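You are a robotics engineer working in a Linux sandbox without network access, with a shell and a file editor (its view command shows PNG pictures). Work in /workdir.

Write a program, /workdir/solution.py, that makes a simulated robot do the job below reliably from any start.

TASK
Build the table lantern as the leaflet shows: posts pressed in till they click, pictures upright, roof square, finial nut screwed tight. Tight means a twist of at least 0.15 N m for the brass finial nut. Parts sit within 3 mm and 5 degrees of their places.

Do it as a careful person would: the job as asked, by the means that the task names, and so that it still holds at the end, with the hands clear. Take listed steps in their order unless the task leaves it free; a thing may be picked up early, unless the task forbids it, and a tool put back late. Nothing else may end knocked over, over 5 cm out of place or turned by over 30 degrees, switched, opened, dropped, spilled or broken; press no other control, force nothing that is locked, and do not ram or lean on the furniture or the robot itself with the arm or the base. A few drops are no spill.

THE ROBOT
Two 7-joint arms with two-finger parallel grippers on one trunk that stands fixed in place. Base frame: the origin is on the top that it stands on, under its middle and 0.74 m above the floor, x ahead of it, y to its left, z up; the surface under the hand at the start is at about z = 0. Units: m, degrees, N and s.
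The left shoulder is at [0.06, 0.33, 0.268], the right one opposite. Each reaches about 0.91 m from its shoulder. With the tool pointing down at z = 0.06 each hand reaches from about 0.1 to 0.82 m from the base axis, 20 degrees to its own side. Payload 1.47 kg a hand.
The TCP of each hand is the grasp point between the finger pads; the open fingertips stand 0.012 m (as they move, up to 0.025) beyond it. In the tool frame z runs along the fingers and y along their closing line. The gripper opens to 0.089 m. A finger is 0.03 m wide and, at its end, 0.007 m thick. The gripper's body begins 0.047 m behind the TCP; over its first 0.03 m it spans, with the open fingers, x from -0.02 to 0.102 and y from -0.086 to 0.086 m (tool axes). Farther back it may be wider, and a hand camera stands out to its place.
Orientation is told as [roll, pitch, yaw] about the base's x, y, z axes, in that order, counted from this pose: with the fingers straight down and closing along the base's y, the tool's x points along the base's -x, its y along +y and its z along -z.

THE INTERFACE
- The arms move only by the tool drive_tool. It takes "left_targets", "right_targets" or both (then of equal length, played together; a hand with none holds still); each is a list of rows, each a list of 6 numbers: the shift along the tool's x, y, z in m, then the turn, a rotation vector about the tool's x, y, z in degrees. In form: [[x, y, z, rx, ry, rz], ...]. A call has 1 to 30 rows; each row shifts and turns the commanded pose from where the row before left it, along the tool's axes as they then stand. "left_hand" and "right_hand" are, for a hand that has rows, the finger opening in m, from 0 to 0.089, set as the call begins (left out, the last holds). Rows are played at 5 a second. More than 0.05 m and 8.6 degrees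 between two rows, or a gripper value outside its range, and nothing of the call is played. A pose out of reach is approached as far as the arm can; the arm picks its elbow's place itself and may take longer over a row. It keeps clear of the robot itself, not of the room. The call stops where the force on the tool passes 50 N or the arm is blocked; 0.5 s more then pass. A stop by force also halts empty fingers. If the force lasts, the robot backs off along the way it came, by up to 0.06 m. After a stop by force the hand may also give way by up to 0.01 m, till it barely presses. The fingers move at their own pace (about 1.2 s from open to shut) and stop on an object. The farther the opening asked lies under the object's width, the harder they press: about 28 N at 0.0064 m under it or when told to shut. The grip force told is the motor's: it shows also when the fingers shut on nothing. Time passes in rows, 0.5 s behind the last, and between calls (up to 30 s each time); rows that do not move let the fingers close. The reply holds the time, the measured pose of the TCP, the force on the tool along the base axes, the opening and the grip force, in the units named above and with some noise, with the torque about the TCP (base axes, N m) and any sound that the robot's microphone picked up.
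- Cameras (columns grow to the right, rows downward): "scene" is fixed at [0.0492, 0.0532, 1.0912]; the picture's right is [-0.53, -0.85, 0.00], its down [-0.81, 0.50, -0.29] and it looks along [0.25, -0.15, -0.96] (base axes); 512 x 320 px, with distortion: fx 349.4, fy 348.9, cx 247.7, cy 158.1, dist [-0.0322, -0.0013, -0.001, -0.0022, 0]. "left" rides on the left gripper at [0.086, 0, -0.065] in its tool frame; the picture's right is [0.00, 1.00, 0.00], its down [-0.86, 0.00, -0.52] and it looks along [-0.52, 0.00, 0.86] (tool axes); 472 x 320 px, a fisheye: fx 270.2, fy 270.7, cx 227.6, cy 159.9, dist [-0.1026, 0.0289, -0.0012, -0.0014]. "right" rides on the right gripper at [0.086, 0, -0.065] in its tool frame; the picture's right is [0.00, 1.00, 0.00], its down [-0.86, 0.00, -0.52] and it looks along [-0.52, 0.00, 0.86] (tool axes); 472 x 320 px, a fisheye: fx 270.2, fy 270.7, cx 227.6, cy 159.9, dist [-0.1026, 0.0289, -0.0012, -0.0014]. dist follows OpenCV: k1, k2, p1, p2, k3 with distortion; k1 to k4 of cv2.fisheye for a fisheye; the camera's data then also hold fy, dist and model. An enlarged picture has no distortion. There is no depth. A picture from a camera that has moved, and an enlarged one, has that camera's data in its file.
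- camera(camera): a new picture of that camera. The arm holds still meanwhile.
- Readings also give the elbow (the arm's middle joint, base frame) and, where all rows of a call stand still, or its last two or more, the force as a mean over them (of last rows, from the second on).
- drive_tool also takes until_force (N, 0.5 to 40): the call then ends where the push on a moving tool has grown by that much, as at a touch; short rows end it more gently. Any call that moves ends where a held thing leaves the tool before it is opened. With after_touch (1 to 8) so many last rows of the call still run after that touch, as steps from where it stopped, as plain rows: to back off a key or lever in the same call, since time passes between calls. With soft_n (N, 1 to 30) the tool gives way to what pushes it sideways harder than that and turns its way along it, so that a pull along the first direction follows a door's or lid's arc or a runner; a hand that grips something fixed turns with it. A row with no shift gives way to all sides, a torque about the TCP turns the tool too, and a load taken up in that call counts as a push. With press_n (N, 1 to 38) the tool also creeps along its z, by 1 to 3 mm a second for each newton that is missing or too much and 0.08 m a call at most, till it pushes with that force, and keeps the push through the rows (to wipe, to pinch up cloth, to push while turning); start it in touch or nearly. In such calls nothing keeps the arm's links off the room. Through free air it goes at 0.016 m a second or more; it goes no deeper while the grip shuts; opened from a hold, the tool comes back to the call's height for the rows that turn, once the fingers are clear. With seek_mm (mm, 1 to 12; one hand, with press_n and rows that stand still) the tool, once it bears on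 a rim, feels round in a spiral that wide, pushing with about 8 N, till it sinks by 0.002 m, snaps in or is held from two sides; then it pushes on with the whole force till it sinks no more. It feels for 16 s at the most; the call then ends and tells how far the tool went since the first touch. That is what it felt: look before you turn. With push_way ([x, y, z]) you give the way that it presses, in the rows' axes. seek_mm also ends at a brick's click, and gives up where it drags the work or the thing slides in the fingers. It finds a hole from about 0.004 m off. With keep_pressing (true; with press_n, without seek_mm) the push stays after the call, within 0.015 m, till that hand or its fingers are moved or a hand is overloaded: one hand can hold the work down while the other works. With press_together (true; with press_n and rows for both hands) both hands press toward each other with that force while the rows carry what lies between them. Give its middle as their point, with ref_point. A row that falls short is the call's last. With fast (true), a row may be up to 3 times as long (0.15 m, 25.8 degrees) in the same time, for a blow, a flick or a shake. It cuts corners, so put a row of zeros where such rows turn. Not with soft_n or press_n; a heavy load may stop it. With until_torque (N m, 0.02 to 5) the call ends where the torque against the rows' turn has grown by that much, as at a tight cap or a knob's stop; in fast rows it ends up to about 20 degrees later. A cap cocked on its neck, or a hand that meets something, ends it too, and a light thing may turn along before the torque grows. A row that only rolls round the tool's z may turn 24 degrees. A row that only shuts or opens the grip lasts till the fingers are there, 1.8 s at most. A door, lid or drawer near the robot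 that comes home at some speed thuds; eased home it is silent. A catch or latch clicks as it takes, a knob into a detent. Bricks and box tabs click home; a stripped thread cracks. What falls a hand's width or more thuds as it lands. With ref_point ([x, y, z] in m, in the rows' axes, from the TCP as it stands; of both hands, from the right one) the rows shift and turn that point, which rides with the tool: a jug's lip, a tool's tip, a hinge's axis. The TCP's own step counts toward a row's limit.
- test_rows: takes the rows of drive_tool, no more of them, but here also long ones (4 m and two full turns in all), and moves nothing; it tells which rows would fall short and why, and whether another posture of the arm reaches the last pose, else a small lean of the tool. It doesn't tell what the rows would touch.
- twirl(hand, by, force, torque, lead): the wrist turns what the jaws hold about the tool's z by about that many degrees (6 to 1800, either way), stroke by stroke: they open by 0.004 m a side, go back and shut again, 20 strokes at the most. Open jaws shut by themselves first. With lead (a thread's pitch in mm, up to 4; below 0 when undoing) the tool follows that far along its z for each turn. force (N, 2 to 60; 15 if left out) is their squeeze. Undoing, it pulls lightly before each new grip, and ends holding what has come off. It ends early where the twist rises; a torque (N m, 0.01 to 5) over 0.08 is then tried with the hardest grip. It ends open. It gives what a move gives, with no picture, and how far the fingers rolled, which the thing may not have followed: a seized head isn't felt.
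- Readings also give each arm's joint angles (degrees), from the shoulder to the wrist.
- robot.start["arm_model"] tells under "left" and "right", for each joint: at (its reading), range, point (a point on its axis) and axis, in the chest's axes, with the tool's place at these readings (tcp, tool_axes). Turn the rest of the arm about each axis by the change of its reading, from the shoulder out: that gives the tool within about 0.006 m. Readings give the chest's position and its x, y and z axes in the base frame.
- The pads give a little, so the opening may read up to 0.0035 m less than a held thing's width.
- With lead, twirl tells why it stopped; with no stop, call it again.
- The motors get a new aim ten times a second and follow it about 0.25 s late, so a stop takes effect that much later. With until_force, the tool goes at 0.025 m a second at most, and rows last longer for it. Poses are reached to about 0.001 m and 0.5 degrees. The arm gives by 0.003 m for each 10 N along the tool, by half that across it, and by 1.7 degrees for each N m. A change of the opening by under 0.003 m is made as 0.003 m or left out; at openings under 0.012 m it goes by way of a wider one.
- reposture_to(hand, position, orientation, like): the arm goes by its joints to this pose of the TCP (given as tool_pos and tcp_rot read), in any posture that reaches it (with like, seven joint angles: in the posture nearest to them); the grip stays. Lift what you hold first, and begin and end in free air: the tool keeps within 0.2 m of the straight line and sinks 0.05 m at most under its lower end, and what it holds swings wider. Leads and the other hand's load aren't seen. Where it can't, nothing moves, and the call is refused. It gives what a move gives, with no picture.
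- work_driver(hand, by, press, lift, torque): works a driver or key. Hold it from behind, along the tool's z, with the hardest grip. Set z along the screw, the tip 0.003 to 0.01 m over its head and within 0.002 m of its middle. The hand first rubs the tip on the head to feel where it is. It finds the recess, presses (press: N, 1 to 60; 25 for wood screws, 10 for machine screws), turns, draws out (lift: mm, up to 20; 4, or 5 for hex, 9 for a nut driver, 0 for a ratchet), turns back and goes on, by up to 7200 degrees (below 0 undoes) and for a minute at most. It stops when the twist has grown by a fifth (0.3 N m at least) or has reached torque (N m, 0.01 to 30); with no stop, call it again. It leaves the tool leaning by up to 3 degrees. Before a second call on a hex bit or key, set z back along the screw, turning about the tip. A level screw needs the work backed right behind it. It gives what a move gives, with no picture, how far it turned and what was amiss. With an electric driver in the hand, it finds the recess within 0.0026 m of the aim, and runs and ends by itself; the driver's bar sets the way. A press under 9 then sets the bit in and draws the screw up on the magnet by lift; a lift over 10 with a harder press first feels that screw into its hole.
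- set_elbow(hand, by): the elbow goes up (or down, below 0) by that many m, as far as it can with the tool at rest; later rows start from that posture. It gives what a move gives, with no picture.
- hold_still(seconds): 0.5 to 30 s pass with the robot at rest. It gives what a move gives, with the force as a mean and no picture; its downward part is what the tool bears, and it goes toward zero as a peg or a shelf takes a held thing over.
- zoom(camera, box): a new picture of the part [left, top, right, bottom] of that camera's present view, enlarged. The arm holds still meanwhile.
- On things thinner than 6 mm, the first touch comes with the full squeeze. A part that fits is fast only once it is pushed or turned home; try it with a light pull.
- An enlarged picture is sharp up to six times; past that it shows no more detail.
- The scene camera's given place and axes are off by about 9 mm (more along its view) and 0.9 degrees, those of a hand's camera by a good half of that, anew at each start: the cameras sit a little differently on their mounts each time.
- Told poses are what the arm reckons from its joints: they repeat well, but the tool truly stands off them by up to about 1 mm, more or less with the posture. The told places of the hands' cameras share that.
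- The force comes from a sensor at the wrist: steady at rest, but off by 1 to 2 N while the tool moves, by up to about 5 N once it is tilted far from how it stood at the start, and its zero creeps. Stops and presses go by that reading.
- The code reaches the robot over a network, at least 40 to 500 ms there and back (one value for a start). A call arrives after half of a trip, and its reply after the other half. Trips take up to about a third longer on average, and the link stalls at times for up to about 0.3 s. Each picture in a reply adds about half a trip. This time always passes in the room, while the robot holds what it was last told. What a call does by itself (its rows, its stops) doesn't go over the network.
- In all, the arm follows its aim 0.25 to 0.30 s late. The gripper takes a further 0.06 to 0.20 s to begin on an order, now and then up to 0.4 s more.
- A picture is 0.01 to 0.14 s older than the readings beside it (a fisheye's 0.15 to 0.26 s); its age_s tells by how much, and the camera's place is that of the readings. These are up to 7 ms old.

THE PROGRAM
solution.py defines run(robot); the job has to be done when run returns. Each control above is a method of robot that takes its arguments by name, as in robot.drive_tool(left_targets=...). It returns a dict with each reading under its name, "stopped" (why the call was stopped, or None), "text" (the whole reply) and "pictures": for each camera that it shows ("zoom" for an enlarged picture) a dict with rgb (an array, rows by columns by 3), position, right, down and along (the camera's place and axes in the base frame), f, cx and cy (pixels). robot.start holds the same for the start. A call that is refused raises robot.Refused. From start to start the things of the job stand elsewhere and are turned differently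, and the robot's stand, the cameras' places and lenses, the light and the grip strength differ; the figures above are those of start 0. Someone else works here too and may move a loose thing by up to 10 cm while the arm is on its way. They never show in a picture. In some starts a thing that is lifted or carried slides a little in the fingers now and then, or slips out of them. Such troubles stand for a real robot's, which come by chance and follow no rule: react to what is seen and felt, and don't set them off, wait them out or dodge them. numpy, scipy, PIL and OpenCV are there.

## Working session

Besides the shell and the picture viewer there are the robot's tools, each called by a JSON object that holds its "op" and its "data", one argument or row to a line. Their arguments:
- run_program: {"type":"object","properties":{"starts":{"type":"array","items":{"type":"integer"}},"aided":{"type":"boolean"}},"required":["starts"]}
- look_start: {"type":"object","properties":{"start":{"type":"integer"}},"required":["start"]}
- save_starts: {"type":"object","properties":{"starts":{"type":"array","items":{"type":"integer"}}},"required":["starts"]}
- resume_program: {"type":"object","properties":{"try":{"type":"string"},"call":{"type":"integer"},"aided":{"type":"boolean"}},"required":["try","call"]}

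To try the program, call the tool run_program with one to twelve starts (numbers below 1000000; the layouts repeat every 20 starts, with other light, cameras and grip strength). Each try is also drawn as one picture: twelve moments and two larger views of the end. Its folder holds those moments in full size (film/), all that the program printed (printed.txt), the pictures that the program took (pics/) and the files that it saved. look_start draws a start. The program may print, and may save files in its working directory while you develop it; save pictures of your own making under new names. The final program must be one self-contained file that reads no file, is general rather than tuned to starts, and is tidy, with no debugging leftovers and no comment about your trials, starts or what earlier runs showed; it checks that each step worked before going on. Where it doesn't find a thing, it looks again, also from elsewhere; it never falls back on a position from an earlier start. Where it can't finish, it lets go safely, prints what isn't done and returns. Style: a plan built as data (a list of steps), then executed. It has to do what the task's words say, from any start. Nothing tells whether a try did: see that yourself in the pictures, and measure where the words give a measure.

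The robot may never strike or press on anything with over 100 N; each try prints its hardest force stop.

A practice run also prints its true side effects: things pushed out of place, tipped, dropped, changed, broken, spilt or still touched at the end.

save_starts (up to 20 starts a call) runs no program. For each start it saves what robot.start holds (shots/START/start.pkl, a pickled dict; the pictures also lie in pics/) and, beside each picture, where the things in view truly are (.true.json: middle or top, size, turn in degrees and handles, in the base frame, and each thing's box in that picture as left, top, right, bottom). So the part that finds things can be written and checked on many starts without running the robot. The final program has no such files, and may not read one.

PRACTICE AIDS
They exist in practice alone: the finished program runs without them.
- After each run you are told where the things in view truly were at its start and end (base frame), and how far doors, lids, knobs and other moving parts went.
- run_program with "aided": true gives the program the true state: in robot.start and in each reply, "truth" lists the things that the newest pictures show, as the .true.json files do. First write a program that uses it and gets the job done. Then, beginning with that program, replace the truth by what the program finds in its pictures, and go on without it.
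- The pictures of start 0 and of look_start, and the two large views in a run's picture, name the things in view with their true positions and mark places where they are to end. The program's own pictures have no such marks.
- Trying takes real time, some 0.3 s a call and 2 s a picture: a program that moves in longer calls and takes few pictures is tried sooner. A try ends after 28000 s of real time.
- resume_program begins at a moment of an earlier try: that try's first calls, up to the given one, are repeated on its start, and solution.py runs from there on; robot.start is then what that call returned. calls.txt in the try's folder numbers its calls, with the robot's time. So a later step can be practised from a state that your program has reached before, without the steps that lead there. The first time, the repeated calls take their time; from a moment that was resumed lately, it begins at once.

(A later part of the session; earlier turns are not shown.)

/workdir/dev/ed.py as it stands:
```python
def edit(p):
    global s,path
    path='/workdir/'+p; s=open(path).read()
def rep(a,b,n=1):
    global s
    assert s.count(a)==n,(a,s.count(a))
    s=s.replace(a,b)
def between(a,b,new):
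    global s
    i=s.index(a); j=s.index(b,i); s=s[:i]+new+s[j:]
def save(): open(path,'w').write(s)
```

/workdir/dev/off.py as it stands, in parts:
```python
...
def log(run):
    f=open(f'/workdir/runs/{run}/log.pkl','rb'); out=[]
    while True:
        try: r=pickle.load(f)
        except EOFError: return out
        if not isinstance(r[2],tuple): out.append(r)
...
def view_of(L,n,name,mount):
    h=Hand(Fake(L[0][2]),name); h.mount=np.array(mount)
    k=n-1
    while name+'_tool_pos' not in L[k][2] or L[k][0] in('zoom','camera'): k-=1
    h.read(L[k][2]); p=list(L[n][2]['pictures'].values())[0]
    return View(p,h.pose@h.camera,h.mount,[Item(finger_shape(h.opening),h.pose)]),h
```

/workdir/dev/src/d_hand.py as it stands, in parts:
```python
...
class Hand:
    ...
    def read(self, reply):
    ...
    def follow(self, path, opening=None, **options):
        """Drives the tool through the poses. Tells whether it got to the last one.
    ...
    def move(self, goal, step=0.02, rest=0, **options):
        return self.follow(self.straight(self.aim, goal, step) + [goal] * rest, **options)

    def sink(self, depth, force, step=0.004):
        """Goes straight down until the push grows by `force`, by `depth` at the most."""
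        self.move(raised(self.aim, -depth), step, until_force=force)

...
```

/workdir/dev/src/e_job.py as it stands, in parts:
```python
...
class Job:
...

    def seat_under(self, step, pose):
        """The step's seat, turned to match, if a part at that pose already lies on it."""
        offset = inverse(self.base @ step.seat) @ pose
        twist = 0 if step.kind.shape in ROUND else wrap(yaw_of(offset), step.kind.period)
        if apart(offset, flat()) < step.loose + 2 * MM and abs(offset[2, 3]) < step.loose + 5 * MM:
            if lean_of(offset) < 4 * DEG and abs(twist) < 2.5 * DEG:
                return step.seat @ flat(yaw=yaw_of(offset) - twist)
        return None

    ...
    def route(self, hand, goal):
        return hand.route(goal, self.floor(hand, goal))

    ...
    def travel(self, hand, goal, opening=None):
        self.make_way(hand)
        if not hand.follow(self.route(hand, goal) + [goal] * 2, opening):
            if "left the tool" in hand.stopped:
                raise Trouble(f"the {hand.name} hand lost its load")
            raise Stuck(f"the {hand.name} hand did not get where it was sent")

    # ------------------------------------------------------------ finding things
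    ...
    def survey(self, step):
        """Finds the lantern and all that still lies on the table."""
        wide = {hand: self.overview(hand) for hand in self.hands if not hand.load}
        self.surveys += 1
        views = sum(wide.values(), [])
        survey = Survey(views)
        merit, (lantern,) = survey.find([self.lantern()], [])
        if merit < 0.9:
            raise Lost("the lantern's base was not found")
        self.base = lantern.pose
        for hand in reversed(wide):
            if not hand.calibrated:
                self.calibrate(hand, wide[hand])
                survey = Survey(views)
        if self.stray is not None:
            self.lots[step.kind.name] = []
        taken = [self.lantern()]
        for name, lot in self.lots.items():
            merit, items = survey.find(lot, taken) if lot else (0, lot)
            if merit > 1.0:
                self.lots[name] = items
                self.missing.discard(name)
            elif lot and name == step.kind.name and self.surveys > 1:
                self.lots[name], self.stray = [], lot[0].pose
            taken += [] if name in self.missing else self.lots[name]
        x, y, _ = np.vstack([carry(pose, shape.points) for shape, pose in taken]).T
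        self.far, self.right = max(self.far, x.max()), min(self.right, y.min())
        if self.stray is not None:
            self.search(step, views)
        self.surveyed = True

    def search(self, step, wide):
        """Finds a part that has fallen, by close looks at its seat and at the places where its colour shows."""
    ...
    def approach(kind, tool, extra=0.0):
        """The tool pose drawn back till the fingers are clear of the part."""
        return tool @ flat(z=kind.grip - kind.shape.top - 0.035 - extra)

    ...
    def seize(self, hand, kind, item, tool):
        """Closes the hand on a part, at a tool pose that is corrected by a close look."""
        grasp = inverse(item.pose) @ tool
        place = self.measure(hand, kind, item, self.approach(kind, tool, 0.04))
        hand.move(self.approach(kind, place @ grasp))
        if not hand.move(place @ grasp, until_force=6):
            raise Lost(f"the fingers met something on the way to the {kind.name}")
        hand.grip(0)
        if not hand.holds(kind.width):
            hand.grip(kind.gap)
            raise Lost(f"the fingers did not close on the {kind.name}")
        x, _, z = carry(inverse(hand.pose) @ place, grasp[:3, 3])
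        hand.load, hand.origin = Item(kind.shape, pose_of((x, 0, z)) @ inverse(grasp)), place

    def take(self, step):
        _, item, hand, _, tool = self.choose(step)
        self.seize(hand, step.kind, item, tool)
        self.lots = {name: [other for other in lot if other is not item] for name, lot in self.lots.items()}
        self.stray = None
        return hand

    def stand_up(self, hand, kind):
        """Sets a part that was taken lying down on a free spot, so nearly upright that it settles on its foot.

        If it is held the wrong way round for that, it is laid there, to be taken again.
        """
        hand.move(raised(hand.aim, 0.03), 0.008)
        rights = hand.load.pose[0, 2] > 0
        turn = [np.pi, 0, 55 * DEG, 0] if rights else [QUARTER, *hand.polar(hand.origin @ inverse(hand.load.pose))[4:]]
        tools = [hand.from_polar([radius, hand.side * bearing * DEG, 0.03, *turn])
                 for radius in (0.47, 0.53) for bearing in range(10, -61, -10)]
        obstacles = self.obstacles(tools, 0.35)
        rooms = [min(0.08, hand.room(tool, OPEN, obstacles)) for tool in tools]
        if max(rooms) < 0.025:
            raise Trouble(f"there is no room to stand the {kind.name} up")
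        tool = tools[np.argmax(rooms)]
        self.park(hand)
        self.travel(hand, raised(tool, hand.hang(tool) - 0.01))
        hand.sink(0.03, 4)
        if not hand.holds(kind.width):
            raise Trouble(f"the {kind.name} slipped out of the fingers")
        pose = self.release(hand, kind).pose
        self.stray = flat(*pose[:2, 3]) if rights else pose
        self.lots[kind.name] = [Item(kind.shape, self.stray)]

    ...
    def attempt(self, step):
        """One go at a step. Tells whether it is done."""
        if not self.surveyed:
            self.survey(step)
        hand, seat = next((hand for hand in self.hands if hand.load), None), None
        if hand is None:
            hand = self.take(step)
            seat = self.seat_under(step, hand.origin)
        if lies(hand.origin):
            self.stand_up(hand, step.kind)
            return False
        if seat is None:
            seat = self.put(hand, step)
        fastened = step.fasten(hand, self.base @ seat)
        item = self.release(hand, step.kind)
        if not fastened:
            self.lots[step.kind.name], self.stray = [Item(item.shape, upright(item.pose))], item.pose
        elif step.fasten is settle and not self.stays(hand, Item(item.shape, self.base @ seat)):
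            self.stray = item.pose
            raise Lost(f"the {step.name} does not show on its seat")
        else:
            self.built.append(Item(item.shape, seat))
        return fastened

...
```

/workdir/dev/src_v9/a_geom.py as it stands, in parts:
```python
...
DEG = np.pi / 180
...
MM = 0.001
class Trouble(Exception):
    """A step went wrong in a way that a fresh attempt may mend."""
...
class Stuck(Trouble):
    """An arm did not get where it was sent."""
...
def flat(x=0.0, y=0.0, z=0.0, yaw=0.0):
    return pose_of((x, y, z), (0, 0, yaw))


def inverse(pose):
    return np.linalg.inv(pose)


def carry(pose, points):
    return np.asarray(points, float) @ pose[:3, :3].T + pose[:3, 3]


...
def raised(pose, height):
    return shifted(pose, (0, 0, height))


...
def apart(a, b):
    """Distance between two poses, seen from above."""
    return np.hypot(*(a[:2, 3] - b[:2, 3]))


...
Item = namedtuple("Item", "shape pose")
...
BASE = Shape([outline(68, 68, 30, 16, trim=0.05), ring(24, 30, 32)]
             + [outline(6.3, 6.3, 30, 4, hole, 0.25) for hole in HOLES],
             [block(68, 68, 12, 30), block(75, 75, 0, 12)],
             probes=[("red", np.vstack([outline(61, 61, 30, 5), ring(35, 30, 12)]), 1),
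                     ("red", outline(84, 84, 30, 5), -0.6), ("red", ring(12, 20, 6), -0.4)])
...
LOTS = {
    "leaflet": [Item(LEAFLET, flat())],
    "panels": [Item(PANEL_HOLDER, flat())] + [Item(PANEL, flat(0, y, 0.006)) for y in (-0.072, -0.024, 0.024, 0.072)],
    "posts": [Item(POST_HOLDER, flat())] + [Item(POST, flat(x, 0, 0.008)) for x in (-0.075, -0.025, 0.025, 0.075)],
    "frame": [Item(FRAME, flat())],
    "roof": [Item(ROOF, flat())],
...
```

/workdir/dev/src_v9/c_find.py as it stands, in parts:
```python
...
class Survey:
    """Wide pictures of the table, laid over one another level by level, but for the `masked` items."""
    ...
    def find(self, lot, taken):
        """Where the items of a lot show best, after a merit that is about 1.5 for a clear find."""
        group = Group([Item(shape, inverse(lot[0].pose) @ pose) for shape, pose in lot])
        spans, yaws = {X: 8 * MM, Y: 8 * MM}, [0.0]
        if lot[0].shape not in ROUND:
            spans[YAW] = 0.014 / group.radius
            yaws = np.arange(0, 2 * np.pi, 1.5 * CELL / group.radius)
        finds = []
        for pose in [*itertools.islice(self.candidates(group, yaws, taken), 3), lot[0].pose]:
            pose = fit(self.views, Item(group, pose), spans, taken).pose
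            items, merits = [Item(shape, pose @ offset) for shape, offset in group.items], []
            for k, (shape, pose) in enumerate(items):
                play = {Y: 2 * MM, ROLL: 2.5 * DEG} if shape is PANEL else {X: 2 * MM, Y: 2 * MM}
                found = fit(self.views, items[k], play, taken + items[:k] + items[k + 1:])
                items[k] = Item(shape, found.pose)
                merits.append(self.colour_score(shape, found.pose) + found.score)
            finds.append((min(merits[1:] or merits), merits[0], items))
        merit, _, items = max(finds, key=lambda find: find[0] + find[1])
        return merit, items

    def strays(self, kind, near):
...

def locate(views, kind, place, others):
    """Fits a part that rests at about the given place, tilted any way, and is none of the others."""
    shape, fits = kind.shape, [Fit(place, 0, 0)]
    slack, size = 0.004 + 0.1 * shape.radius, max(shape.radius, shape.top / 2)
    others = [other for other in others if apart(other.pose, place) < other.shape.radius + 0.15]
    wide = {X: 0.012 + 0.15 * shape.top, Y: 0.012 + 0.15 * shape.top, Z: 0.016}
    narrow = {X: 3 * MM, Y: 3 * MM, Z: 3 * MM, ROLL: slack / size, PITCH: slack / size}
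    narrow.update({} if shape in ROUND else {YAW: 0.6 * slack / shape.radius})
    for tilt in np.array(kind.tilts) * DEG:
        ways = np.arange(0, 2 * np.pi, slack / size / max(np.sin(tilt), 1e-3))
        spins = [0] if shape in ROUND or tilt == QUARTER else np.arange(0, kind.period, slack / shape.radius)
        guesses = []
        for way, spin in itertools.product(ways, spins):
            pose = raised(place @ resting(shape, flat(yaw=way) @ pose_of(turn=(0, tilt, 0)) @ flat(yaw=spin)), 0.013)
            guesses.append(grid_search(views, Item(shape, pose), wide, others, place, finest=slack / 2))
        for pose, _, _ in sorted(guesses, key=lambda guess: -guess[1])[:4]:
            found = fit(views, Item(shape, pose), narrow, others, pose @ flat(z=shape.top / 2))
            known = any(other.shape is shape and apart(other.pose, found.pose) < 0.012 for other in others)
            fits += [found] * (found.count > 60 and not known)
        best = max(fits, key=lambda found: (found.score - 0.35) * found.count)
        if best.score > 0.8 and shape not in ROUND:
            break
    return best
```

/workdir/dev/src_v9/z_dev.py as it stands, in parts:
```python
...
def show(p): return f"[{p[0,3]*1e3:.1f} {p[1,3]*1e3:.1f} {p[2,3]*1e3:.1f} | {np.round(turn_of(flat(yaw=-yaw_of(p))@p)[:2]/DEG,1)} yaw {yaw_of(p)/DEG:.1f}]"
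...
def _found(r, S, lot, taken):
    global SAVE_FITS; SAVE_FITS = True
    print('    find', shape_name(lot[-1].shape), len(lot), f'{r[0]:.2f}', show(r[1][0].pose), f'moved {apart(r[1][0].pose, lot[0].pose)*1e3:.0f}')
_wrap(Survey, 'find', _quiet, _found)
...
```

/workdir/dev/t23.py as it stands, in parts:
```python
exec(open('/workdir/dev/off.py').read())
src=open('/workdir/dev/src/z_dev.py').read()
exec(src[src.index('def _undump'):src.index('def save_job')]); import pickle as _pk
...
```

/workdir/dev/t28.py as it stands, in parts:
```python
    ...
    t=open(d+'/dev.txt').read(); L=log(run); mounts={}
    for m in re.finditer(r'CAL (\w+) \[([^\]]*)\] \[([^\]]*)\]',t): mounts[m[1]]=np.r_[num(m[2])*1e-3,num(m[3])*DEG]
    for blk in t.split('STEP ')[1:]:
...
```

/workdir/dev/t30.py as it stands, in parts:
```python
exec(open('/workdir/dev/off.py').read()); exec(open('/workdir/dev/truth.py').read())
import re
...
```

```bash
cd /workdir; sed -n '/=== REAL/,$p' runs/039_start301/dev.txt | sed -n '/STEP roof/,/=== state/p' | cut -c1-300; sed -n '/=== REAL/,$p' runs/039_start301/dev.txt | sed -n '/=== state r478/,/=== state s6/p' | grep -v "find \|drive r\|89 p=" | cut -c1-250; grep -h "locate\|shuffle" runs/039_start302/dev.txt | cut -c1-200
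```

```text
STEP roof
    chose right [589.6 -519.4 54.0 | [0. 0.] yaw -171.8] pen 0 polar [  0.56 152.08] room 61.9 cost 29.0
  #664 1455s drive r28 right_hand=0.055 p=[589.5,-518.8,117.1] r=[-0.1,-0.1,-171.7] F=[-0.5,0.8,0.2] T=[-0.11,-0.07,0.01] o=54.7 g=0.1 J=[-2,26,-20,103,11,53,-35] 
    fit 665 ROOF [590.2 -519.2 0.0 | [0. 0.] yaw 98.2] d=[ 0.1 -0.7  0. ] [ 0.   0.  -0.1] score 0.91 n 100
  #666 1457s drive r2  p=[590.6,-519.4,78.3] r=[0.0,0.0,-171.8] F=[-0.4,0.9,0.6] T=[-0.14,-0.08,0.01] o=54.7 g=0.1 J=[-3,30,-19,105,12,48,-36] 
  #667 1458s drive r2 until_force=6 p=[590.3,-519.1,53.1] r=[-0.1,-0.1,-171.8] F=[-0.3,0.9,0.0] T=[-0.13,-0.06,0.01] o=54.7 g=0.0 J=[-4,32,-18,105,14,45,-37] 
  #668 1460s drive r2 right_hand=0.0 p=[590.6,-518.8,53.0] r=[0.0,0.0,-171.7] F=[0.0,1.1,0.2] T=[-0.23,-0.07,0.06] o=30.0 g=24.2 J=[-4,32,-18,105,14,45,-37] 
  #669 1461s drive r4  p=[589.8,-519.4,83.4] r=[0.0,0.0,-171.8] F=[-0.7,0.9,0.3] T=[-0.12,-0.09,0.01] o=0.0 g=4.7 J=[-3,29,-19,105,12,48,-36] stopped in row 4 (right hand): the held thing left the tool; the commanded pose is now the measured one
  #671 1468s drive r29  p=[320.3,-53.2,329.9] r=[0.2,-0.1,-49.9] F=[-0.6,0.9,0.3] T=[-0.14,-0.1,0.01] o=0.0 g=18.1 J=[35,-20,10,120,3,80,-86] 
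  #672 1469s drive r3  p=[320.3,-53.2,329.8] r=[0.2,-0.1,-49.9] F=[-0.5,0.8,0.2] T=[-0.12,-0.08,0.01] o=0.0 g=17.9 J=[35,-20,10,120,3,80,-86] 
roof: the roof slipped out of the fingers
=== state r672 at call 672
=== state r478 at call 478
  #479 1075s drive l16  p=[271.2,582.8,380.2] r=[0.0,0.1,110.0] F=[0.9,0.1,0.0] T=[0.01,0.15,0.0] o=39.5 g=0.0 J=[-14,-32,-25,118,-13,92,-106] 
  #480 1076s set_e l0 by=0.3 p=[271.5,582.5,379.9] r=[0.0,0.1,109.9] F=[0.9,-0.4,0.1] T=[0.07,0.16,0.0] o=39.5 g=0.0 J=[-26,-29,-17,118,-8,90,-111] left hand out of reach,approached as far as the arm can: row 1
  #494 1097s set_e r0 by=0.3 p=[272.6,-582.6,379.2] r=[-0.3,0.1,163.6] F=[-0.1,0.7,-0.3] T=[-0.11,-0.01,0.0] o=88.7 g=0.0 J=[-68,-28,13,118,6,90,-40] right hand out of reach,approached as far as the arm can: row 1
  #507 1144s set_e l0 by=0.3 p=[361.0,237.9,409.2] r=[0.1,19.7,157.4] F=[1.2,0.2,0.3] T=[0.01,0.21,-0.07] o=88.7 g=0.0 J=[1,-47,8,131,12,77,-16] left hand out of reach,approached as far as the arm can: row 1
  #508 1146s drive l2 left_hand=0.04 p=[360.9,237.7,409.4] r=[0.1,19.8,157.4] F=[1.2,0.3,0.0] T=[-0.01,0.21,-0.08] o=40.1 g=0.0 J=[0,-47,8,131,12,77,-16] 
    chose left [474.2 178.9 142.0 | [0. 0.] yaw -59.9] pen 0 polar [  0.44 320.12] room 96.3 cost 30.3
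  #510 1151s drive l23 left_hand=0.04 p=[474.3,179.6,250.6] r=[0.0,0.0,-60.1] F=[0.9,-0.2,0.2] T=[0.05,0.15,-0.01] o=40.1 g=0.0 J=[-50,-16,64,120,15,68,128] 
    fit 511 POST [470.2 184.2 8.0 | [0. 0.] yaw -59.7] d=[-6.6 -0.8  0. ] [0.  0.  0.2] score 0.27 n 99
post 4: the post is not where it was
=== state r511 at call 511
  #512 1156s drive l16  p=[271.8,583.2,381.1] r=[0.2,0.2,-110.1] F=[0.8,-0.4,0.2] T=[0.09,0.16,-0.01] o=40.1 g=0.0 J=[-54,-28,3,118,2,90,18] 
  #539 1227s set_e l0 by=0.3 p=[321.4,194.1,409.8] r=[0.1,20.0,147.0] F=[0.8,-0.1,0.0] T=[0.03,0.16,-0.06] o=88.7 g=0.0 J=[1,-52,12,132,18,81,-23] left hand out of reach,approached as far as the arm can: row 1
  #540 1228s drive l2 left_hand=0.04 p=[321.3,194.1,409.8] r=[0.1,20.0,146.9] F=[0.8,0.0,-0.1] T=[0.01,0.15,-0.06] o=39.5 g=0.0 J=[0,-52,13,132,18,81,-23] 
    chose left [472.9 181.2 142.0 | [0. 0.] yaw 123.0] pen 0 polar [  0.44 142.84] room 96.3 cost 30.8
  #542 1231s drive l9 left_hand=0.04 p=[473.2,181.0,250.3] r=[0.0,0.0,123.0] F=[1.0,-0.3,0.2] T=[0.07,0.18,-0.01] o=39.5 g=0.0 J=[0,-7,19,120,2,66,-39] 
    fit 543 POST [468.0 191.8 8.0 | [0. 0.] yaw -59.5] d=[-11.6   1.7   0. ] [ 0.   0.  -2.6] score 0.53 n 98
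  #544 1233s drive l3  p=[469.1,191.6,210.4] r=[0.1,-0.1,120.4] F=[0.7,-0.4,-0.1] T=[0.08,0.14,0.0] o=39.5 g=0.1 J=[0,-6,18,126,2,60,-43] 
  #545 1236s drive l4 until_force=6 p=[468.2,191.5,142.2] r=[0.1,-0.1,120.4] F=[0.5,0.2,0.0] T=[-0.01,0.1,-0.01] o=39.5 g=0.1 J=[0,-1,18,133,0,48,-41] 
  #546 1238s drive l2 left_hand=0.0 p=[468.2,191.4,142.3] r=[0.2,-0.1,120.4] F=[0.5,-0.2,0.2] T=[0.02,0.18,-0.01] o=18.1 g=23.5 J=[0,-1,18,133,0,48,-41] 
  #547 1239s drive l4  p=[468.2,191.8,172.0] r=[0.1,0.0,120.4] F=[1.0,0.0,-0.3] T=[0.01,0.17,-0.01] o=18.1 g=24.4 J=[1,-4,18,130,1,53,-42] 
  #549 1245s drive l25  p=[200.4,13.2,210.3] r=[-0.2,0.0,40.3] F=[0.8,-0.1,0.0] T=[0.04,0.14,0.0] o=18.1 g=24.0 J=[29,-28,34,142,17,63,-88] 
    fit 550 POST [198.1 8.9 76.9 | [-0.2  2.3] yaw 40.3] d=[ 0.5 -1.3 18.6] [ 0.   2.3 -0. ] score 0.50 n 105
    fit 550 POST [186.5 -1.3 78.1 | [-0.2 10.2] yaw 40.3] d=[ 3.2 -1.6 17.8] [ 0.  10.2 -0. ] score 0.86 n 105
    in hand moved [20.5 -0.8 -2.1] [-0.  10.2  0. ]
    fit 551 BASE+SOCK+CAND+POST [272.0 7.6 0.0 | [0. 0.] yaw -139.4] d=[-1.1  0.6 -0. ] [0.  0.  0.6] score 0.73 n 157
  #552 1250s drive l15  p=[198.9,11.5,204.8] r=[-0.1,-10.5,40.6] F=[0.8,-0.3,-0.2] T=[0.06,0.15,0.01] o=18.1 g=24.5 J=[27,-26,42,140,8,63,-78] 
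  #553 1252s drive l4  p=[198.7,11.7,169.0] r=[0.0,-10.5,40.6] F=[1.2,-0.2,0.0] T=[0.05,0.21,0.01] o=18.1 g=23.9 J=[26,-23,44,144,7,57,-76] 
  #554 1253s drive l10 until_force=4 p=[198.4,11.2,163.1] r=[0.0,-10.5,40.6] F=[0.3,0.3,0.2] T=[0.06,0.2,0.0] o=18.1 g=24.2 J=[26,-22,44,144,7,56,-76] stopped in row 4 (left hand): FORCE
    touch [-0.9 0.2 13.5 | [-0.   0.3] yaw -0.0]
  #555 1255s drive l9 until_force=9 p=[198.5,11.2,152.5] r=[0.0,-10.5,40.6] F=[0.5,0.4,0.6] T=[0.01,0.19,-0.01] o=18.1 g=24.3 J=[26,-21,45,145,6,54,-75] stopped in row 6 (left hand): FORCE
    touch [-0.9 0.2 2.9 | [-0.   0.3] yaw -0.0]
  #556 1258s drive l21 until_force=19 p=[198.1,12.1,135.7] r=[-0.2,-10.3,40.7] F=[-1.6,5.2,4.1] T=[-0.17,0.07,-0.03] o=18.1 g=24.2 J=[25,-19,46,147,5,50,-73] heard: snap / stopped in row 14 (left hand): FORCE
    touch [-0.8 -0.3 -14.0 | [0.2 0.1] yaw 0.0]
  #557 1260s drive l2 left_hand=0.04 p=[198.1,12.3,135.9] r=[-0.3,-10.2,40.6] F=[1.0,-0.3,0.8] T=[0.05,0.18,0.01] o=40.5 g=0.1 J=[25,-19,46,147,5,50,-74] 
  #558 1262s drive l7  p=[198.7,12.0,248.1] r=[-0.1,-10.2,40.6] F=[0.3,-0.3,0.0] T=[0.06,0.08,0.0] o=40.5 g=0.0 J=[29,-28,38,135,7,71,-79] 
=== state s6 at call 558
 shuffle frame the right hand lost its load
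    locate 90 [305.3 -462.0 22.7 | [-7.   4.3] yaw 37.4] tilt 8 score 0.35 n 649 cpu 138
    locate 99 [300.6 -455.3 0.4 | [0. 0.] yaw 35.2] tilt 0 score 0.75 n 657 cpu 130
 shuffle roof the right hand lost its load
    locate 206 [598.6 -550.5 45.2 | [14.  15.4] yaw -6.4] tilt 21 score 0.35 n 336 cpu 96
    locate 216 [564.0 -557.2 1.8 | [ 0.1 -0. ] yaw 0.7] tilt 0 score 0.90 n 336 cpu 26
```

```bash
cd /workdir; python3 - <<'EOF'
exec(open('/workdir/dev/ed.py').read())
edit('dev/src/c_find.py')
rep('''"""Where the items of a lot show best, after a merit that is about 1.5 for a clear find."""''',
    '''"""The items of a lot where they show best, after their merits, which are about 1.5 for a clear find."""''')
rep('''            finds.append((min(merits[1:] or merits), merits[0], items))
        merit, _, items = max(finds, key=lambda find: find[0] + find[1])
        return merit, items
''','''            finds.append((merits, items))
        return max(finds, key=lambda find: find[0][0] + np.mean(find[0][1:] or 0))
''')
rep('''            known = any(other.shape is shape and apart(other.pose, found.pose) < 0.012 for other in others)
            fits += [found] * (found.count > 60 and not known)
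''','''            fits += [found] * (found.count > 60 and not overlaps(Item(shape, found.pose), others))
''')
rep('''def locate(views''','''def overlaps(item, others):
    """Whether an item would have to share its space with any of the others."""
    points = carry(item.pose, item.shape.skin)
    for shape, pose in others:
        local = carry(inverse(pose), points)
        depth = np.max([-(local @ faces[:, :3].T + faces[:, 3]).max(axis=1) for faces in shape.faces], axis=0)
        if np.mean(depth > 4 * MM) > 0.08 or shape is item.shape and apart(pose, item.pose) < 0.012:
            return True
    return False


def locate(views''')
save()
edit('dev/src/d_hand.py')
rep('''    def sink(self''','''    def check_hold(self):
        if "left the tool" in self.stopped or self.load and self.opening < 1.5 * MM:
            raise Trouble(f"the {self.name} hand lost its load")

    def lift(self):
        self.move(raised(self.aim, 0.03), 0.008)
        self.check_hold()

    def sink(self''')
save()
edit('dev/src/e_job.py')
rep('''        if not hand.follow(self.route(hand, goal) + [goal] * 2, opening):
            if "left the tool" in hand.stopped:
                raise Trouble(f"the {hand.name} hand lost its load")
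            raise Stuck(f"the {hand.name} hand did not get where it was sent")
''','''        arrived = hand.follow(self.route(hand, goal) + [goal] * 2, opening)
        hand.check_hold()
        if not arrived:
            raise Stuck(f"the {hand.name} hand did not get where it was sent")
''')
rep("        hand.move(raised(hand.aim, 0.03), 0.008)\n","        hand.lift()\n",2)
rep('''        merit, (lantern,) = survey''','''        (merit,), (lantern,) = survey''')
between("            merit, items = survey.find(lot, taken) if lot","            taken += []",'''            if not lot:
                continue
            merits, items = survey.find(lot, taken)
            found = np.median(merits[1:] or merits) > 1.0
            if found:
                self.lots[name] = items
                self.missing.discard(name)
            if (found or len(lot) == 1) and self.surveys > 1 and self.stray is None:
                for item, merit in zip(self.lots[name], merits):
                    if item.shape is step.kind.shape and merit < 1.0:
                        self.remove(item)
                        self.stray = item.pose
                        break
''')
rep("        self.surveyed = True\n","        self.surveyed = not self.missing or self.surveys > 1\n")
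rep('''        if not self.surveyed:
            self.survey(step)''','''        while not self.surveyed:
            self.survey(step)''')
rep('''        self.lots = {name: [other for other in lot if other is not item] for name, lot in self.lots.items()}
''','''        self.remove(item)
''')
rep('''    def seat_under(self''','''    def remove(self, item):
        for name, lot in self.lots.items():
            self.lots[name] = [other for other in lot if other is not item]

    def seat_under(self''')
rep('''        hand.move(self.approach(kind, place @ grasp))
        if not hand.move(place @ grasp, until_force=6):
''','''        if not all(hand.move(goal, until_force=6) for goal in (self.approach(kind, place @ grasp), place @ grasp)):
''')
save()
edit('dev/src/z_dev.py')
rep("f'{r[0]:.2f}', show(r[1][0].pose)","f'{min(r[0][1:] or r[0]):.2f}', np.round(r[0], 1), show(r[1][0].pose)")
save()
EOF
sed -n '/def survey/,/def search/p' dev/src/e_job.py
```

```text
    def survey(self, step):
        """Finds the lantern and all that still lies on the table."""
        wide = {hand: self.overview(hand) for hand in self.hands if not hand.load}
        self.surveys += 1
        views = sum(wide.values(), [])
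        survey = Survey(views)
        (merit,), (lantern,) = survey.find([self.lantern()], [])
        if merit < 0.9:
            raise Lost("the lantern's base was not found")
        self.base = lantern.pose
        for hand in reversed(wide):
            if not hand.calibrated:
                self.calibrate(hand, wide[hand])
                survey = Survey(views)
        if self.stray is not None:
            self.lots[step.kind.name] = []
        taken = [self.lantern()]
        for name, lot in self.lots.items():
            if not lot:
                continue
            merits, items = survey.find(lot, taken)
            found = np.median(merits[1:] or merits) > 1.0
            if found:
                self.lots[name] = items
                self.missing.discard(name)
            if (found or len(lot) == 1) and self.surveys > 1 and self.stray is None:
                for item, merit in zip(self.lots[name], merits):
                    if item.shape is step.kind.shape and merit < 1.0:
                        self.remove(item)
                        self.stray = item.pose
                        break
            taken += [] if name in self.missing else self.lots[name]
        x, y, _ = np.vstack([carry(pose, shape.points) for shape, pose in taken]).T
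        self.far, self.right = max(self.far, x.max()), min(self.right, y.min())
        if self.stray is not None:
            self.search(step, views)
        self.surveyed = not self.missing or self.surveys > 1

    def search(self, step, wide):
```

```bash
cd /workdir; python3 - <<'EOF'
exec(open('/workdir/dev/ed.py').read())
edit('dev/src/e_job.py')
between("            if not lot:\n                continue\n            merits","            taken += []",'''            merits, items = survey.find(lot, taken) if lot else ([0], lot)
            if np.median(merits[1:] or merits) > 1.0:
                self.lots[name] = items
                self.missing.discard(name)
            for item, merit in zip(self.lots[name], merits):
                if item.shape is step.kind.shape and merit < 1.0 and self.surveys > 1 and self.stray is None:
                    self.remove(item)
                    self.stray = item.pose
''')
save()
EOF
cat > dev/t31.py <<'EOF'
"""does the changed selection among candidates still find the holders?"""
exec(open('/workdir/dev/off.py').read())
import re
num=lambda s: np.array(s.split(),float)
for d in sorted(glob.glob('/workdir/runs/03[68]_*'))+sorted(glob.glob('/workdir/runs/033_*'))[int(sys.argv[1])::2]:
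    if d.split('/')[-1][:3]!='033' and int(d[-1])%2!=int(sys.argv[1]): continue
    run=d.split('/')[-1]; t=open(d+'/dev.txt').read(); L=log(run); mounts={}
    for m in re.finditer(r'CAL (\w+) \[([^\]]*)\] \[([^\]]*)\]',t): mounts[m[1]]=np.r_[num(m[2])*1e-3,num(m[3])*DEG]
    ns=[n for n,(name,k,r) in enumerate(L) if name=='camera'][:6]
    S=Survey([view_of(L,n,L[n][1]['camera'],mounts[L[n][1]['camera']])[0] for n in ns])
    taken=[]; out=[]
    for name,lot,tag in (('base',[Item(BASE,flat())],'BASE 1'),('leaflet',LOTS['leaflet'],'LEAFLET 1'),('panels',LOTS['panels'],'PANEL 5'),('posts',LOTS['posts'],'POST 5')):
        merits,items=S.find(lot,taken); taken+=items
        m=re.search(rf'find {tag} \S+ \[(\S+) (\S+)',t)
        if len(lot)>1: out.append(f"{name} {np.round(merits,2)} off {np.hypot(*(items[0].pose[:2,3]*1e3-[float(m[1]),float(m[2])])):.1f}")
    print(run,*out,flush=True)
EOF
(python3 dev/t31.py 0 > /tmp/a.txt & python3 dev/t31.py 1 > /tmp/b.txt; wait); cat /tmp/a.txt /tmp/b.txt
```

```text
036_start260 panels [0.75 1.37 1.41 1.66 1.71] off 0.0 posts [0.8  1.45 1.34 1.38 1.46] off 0.0
036_start268 panels [0.75 1.64 1.64 1.59 1.65] off 0.0 posts [0.83 1.49 1.36 1.21 1.34] off 0.0
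036_start272 panels [0.32 1.48 1.76 1.77 1.6 ] off 0.0 posts [0.9  1.45 1.35 1.4  1.44] off 0.0
038_start282 panels [0.91 1.6  1.48 1.47 1.72] off 0.0 posts [0.92 1.54 1.45 1.47 1.48] off 0.1
038_start284 panels [0.9  1.62 1.56 1.49 1.75] off 0.0 posts [0.8  1.38 1.4  1.29 1.46] off 0.1
038_start286 panels [0.89 1.75 1.6  1.65 1.66] off 0.0 posts [0.76 1.49 1.46 1.43 1.52] off 0.0
038_start290 panels [0.9  1.63 1.71 1.85 1.95] off 0.1 posts [0.88 1.52 1.43 1.41 1.49] off 0.0
033_start200 panels [0.74 1.33 1.59 1.63 1.82] off 0.1 posts [0.81 1.52 1.44 1.4  1.49] off 0.0
033_start205 panels [0.8  1.62 1.69 1.63 1.86] off 0.1 posts [0.78 1.25 1.41 1.35 1.38] off 0.3
033_start216 panels [0.77 1.77 1.79 1.86 1.88] off 0.1 posts [0.88 1.44 1.3  1.28 1.4 ] off 0.0
033_start218 panels [0.78 1.6  1.48 1.85 1.79] off 0.0 posts [0.87 1.47 1.35 1.43 1.46] off 0.1
036_start261 panels [0.85 1.64 1.62 1.46 1.61] off 0.1 posts [0.68 1.46 1.55 1.48 1.51] off 0.0
036_start263 panels [0.89 1.72 1.77 1.85 1.94] off 0.0 posts [0.79 1.43 1.39 1.39 1.4 ] off 0.1
036_start269 panels [0.76 1.61 1.8  1.88 1.8 ] off 0.1 posts [0.91 1.5  1.35 1.39 1.49] off 0.0
036_start275 panels [0.9  1.79 1.72 1.8  1.71] off 0.0 posts [0.83 1.52 1.47 1.51 1.42] off 0.1
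036_start277 panels [0.57 1.88 1.86 1.89 1.75] off 0.0 posts [0.94 1.51 1.51 1.46 1.49] off 0.1
038_start285 panels [0.85 1.74 1.69 1.62 1.79] off 0.0 posts [0.77 1.42 1.43 1.32 1.43] off 0.1
038_start287 panels [0.87 1.63 1.53 1.56 1.65] off 0.1 posts [0.68 1.47 1.41 1.39 1.48] off 0.0
038_start291 panels [0.87 1.71 1.66 1.56 1.71] off 0.0 posts [0.78 1.37 1.4  1.42 1.48] off 0.1
038_start293 panels [0.83 1.65 1.49 1.54 1.73] off 0.0 posts [0.61 1.5  1.52 1.42 1.44] off 0.1
033_start202 panels [0.81 1.48 1.56 1.43 1.53] off 0.3 posts [0.87 1.48 1.48 1.43 1.54] off 0.1
033_start209 panels [0.75 1.46 1.79 1.78 1.57] off 0.0 posts [0.84 1.47 1.31 1.33 1.47] off 0.0
033_start217 panels [0.52 1.83 1.84 1.87 1.83] off 0.1 posts [0.92 1.46 1.45 1.39 1.48] off 0.1
033_start219 panels [0.92 1.77 1.73 1.5  1.84] off 0.0 posts [0.65 1.46 1.44 1.42 1.52] off 0.0
```

```bash
cd /workdir; ls; ls dev dev/src; wc -l dev/src/*
```

```text
dev
pics
runs
shots
solution.py
start0
v
dev:
base.py
build.py
cal0l.npy
cal0r.npy
close.pkl
ed.py
fallen.py
inhand.py
inhand2.pkl
lay.py
m1.py
m10.py
m11.py
m12.py
m13.py
m14.py
m15.py
m16.py
m2.py
m3.py
m4.py
m5.py
m6.py
m7.py
m8.py
m9.py
margins.py
mech1.py
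mont.py
mounts.pkl
moves.py
off.py
pr.py
resume.txt
slides.py
src
src_v1
src_v2
src_v6
src_v7
src_v8
src_v9
state0.pkl
stats.py
sv.py
t1.py
t10.py
t11.py
t12.py
t13.py
t14.py
t15.py
t16.py
t17.py
t18.py
t19.py
t2.py
t20.py
t21.py
t22.py
t23.py
t24.py
t25.py
t26.py
t27.py
t28.py
t29.py
t3.py
t30.py
t31.py
t4.py
t5.py
t6.py
t7.py
t8.py
t9.py
truth.py
vis0.py

dev/src:
a_geom.py
b_vision.py
c_find.py
d_hand.py
e_job.py
z_dev.py
  320 dev/src/a_geom.py
  202 dev/src/b_vision.py
  155 dev/src/c_find.py
  218 dev/src/d_hand.py
  657 dev/src/e_job.py
  113 dev/src/z_dev.py
 1665 total
```

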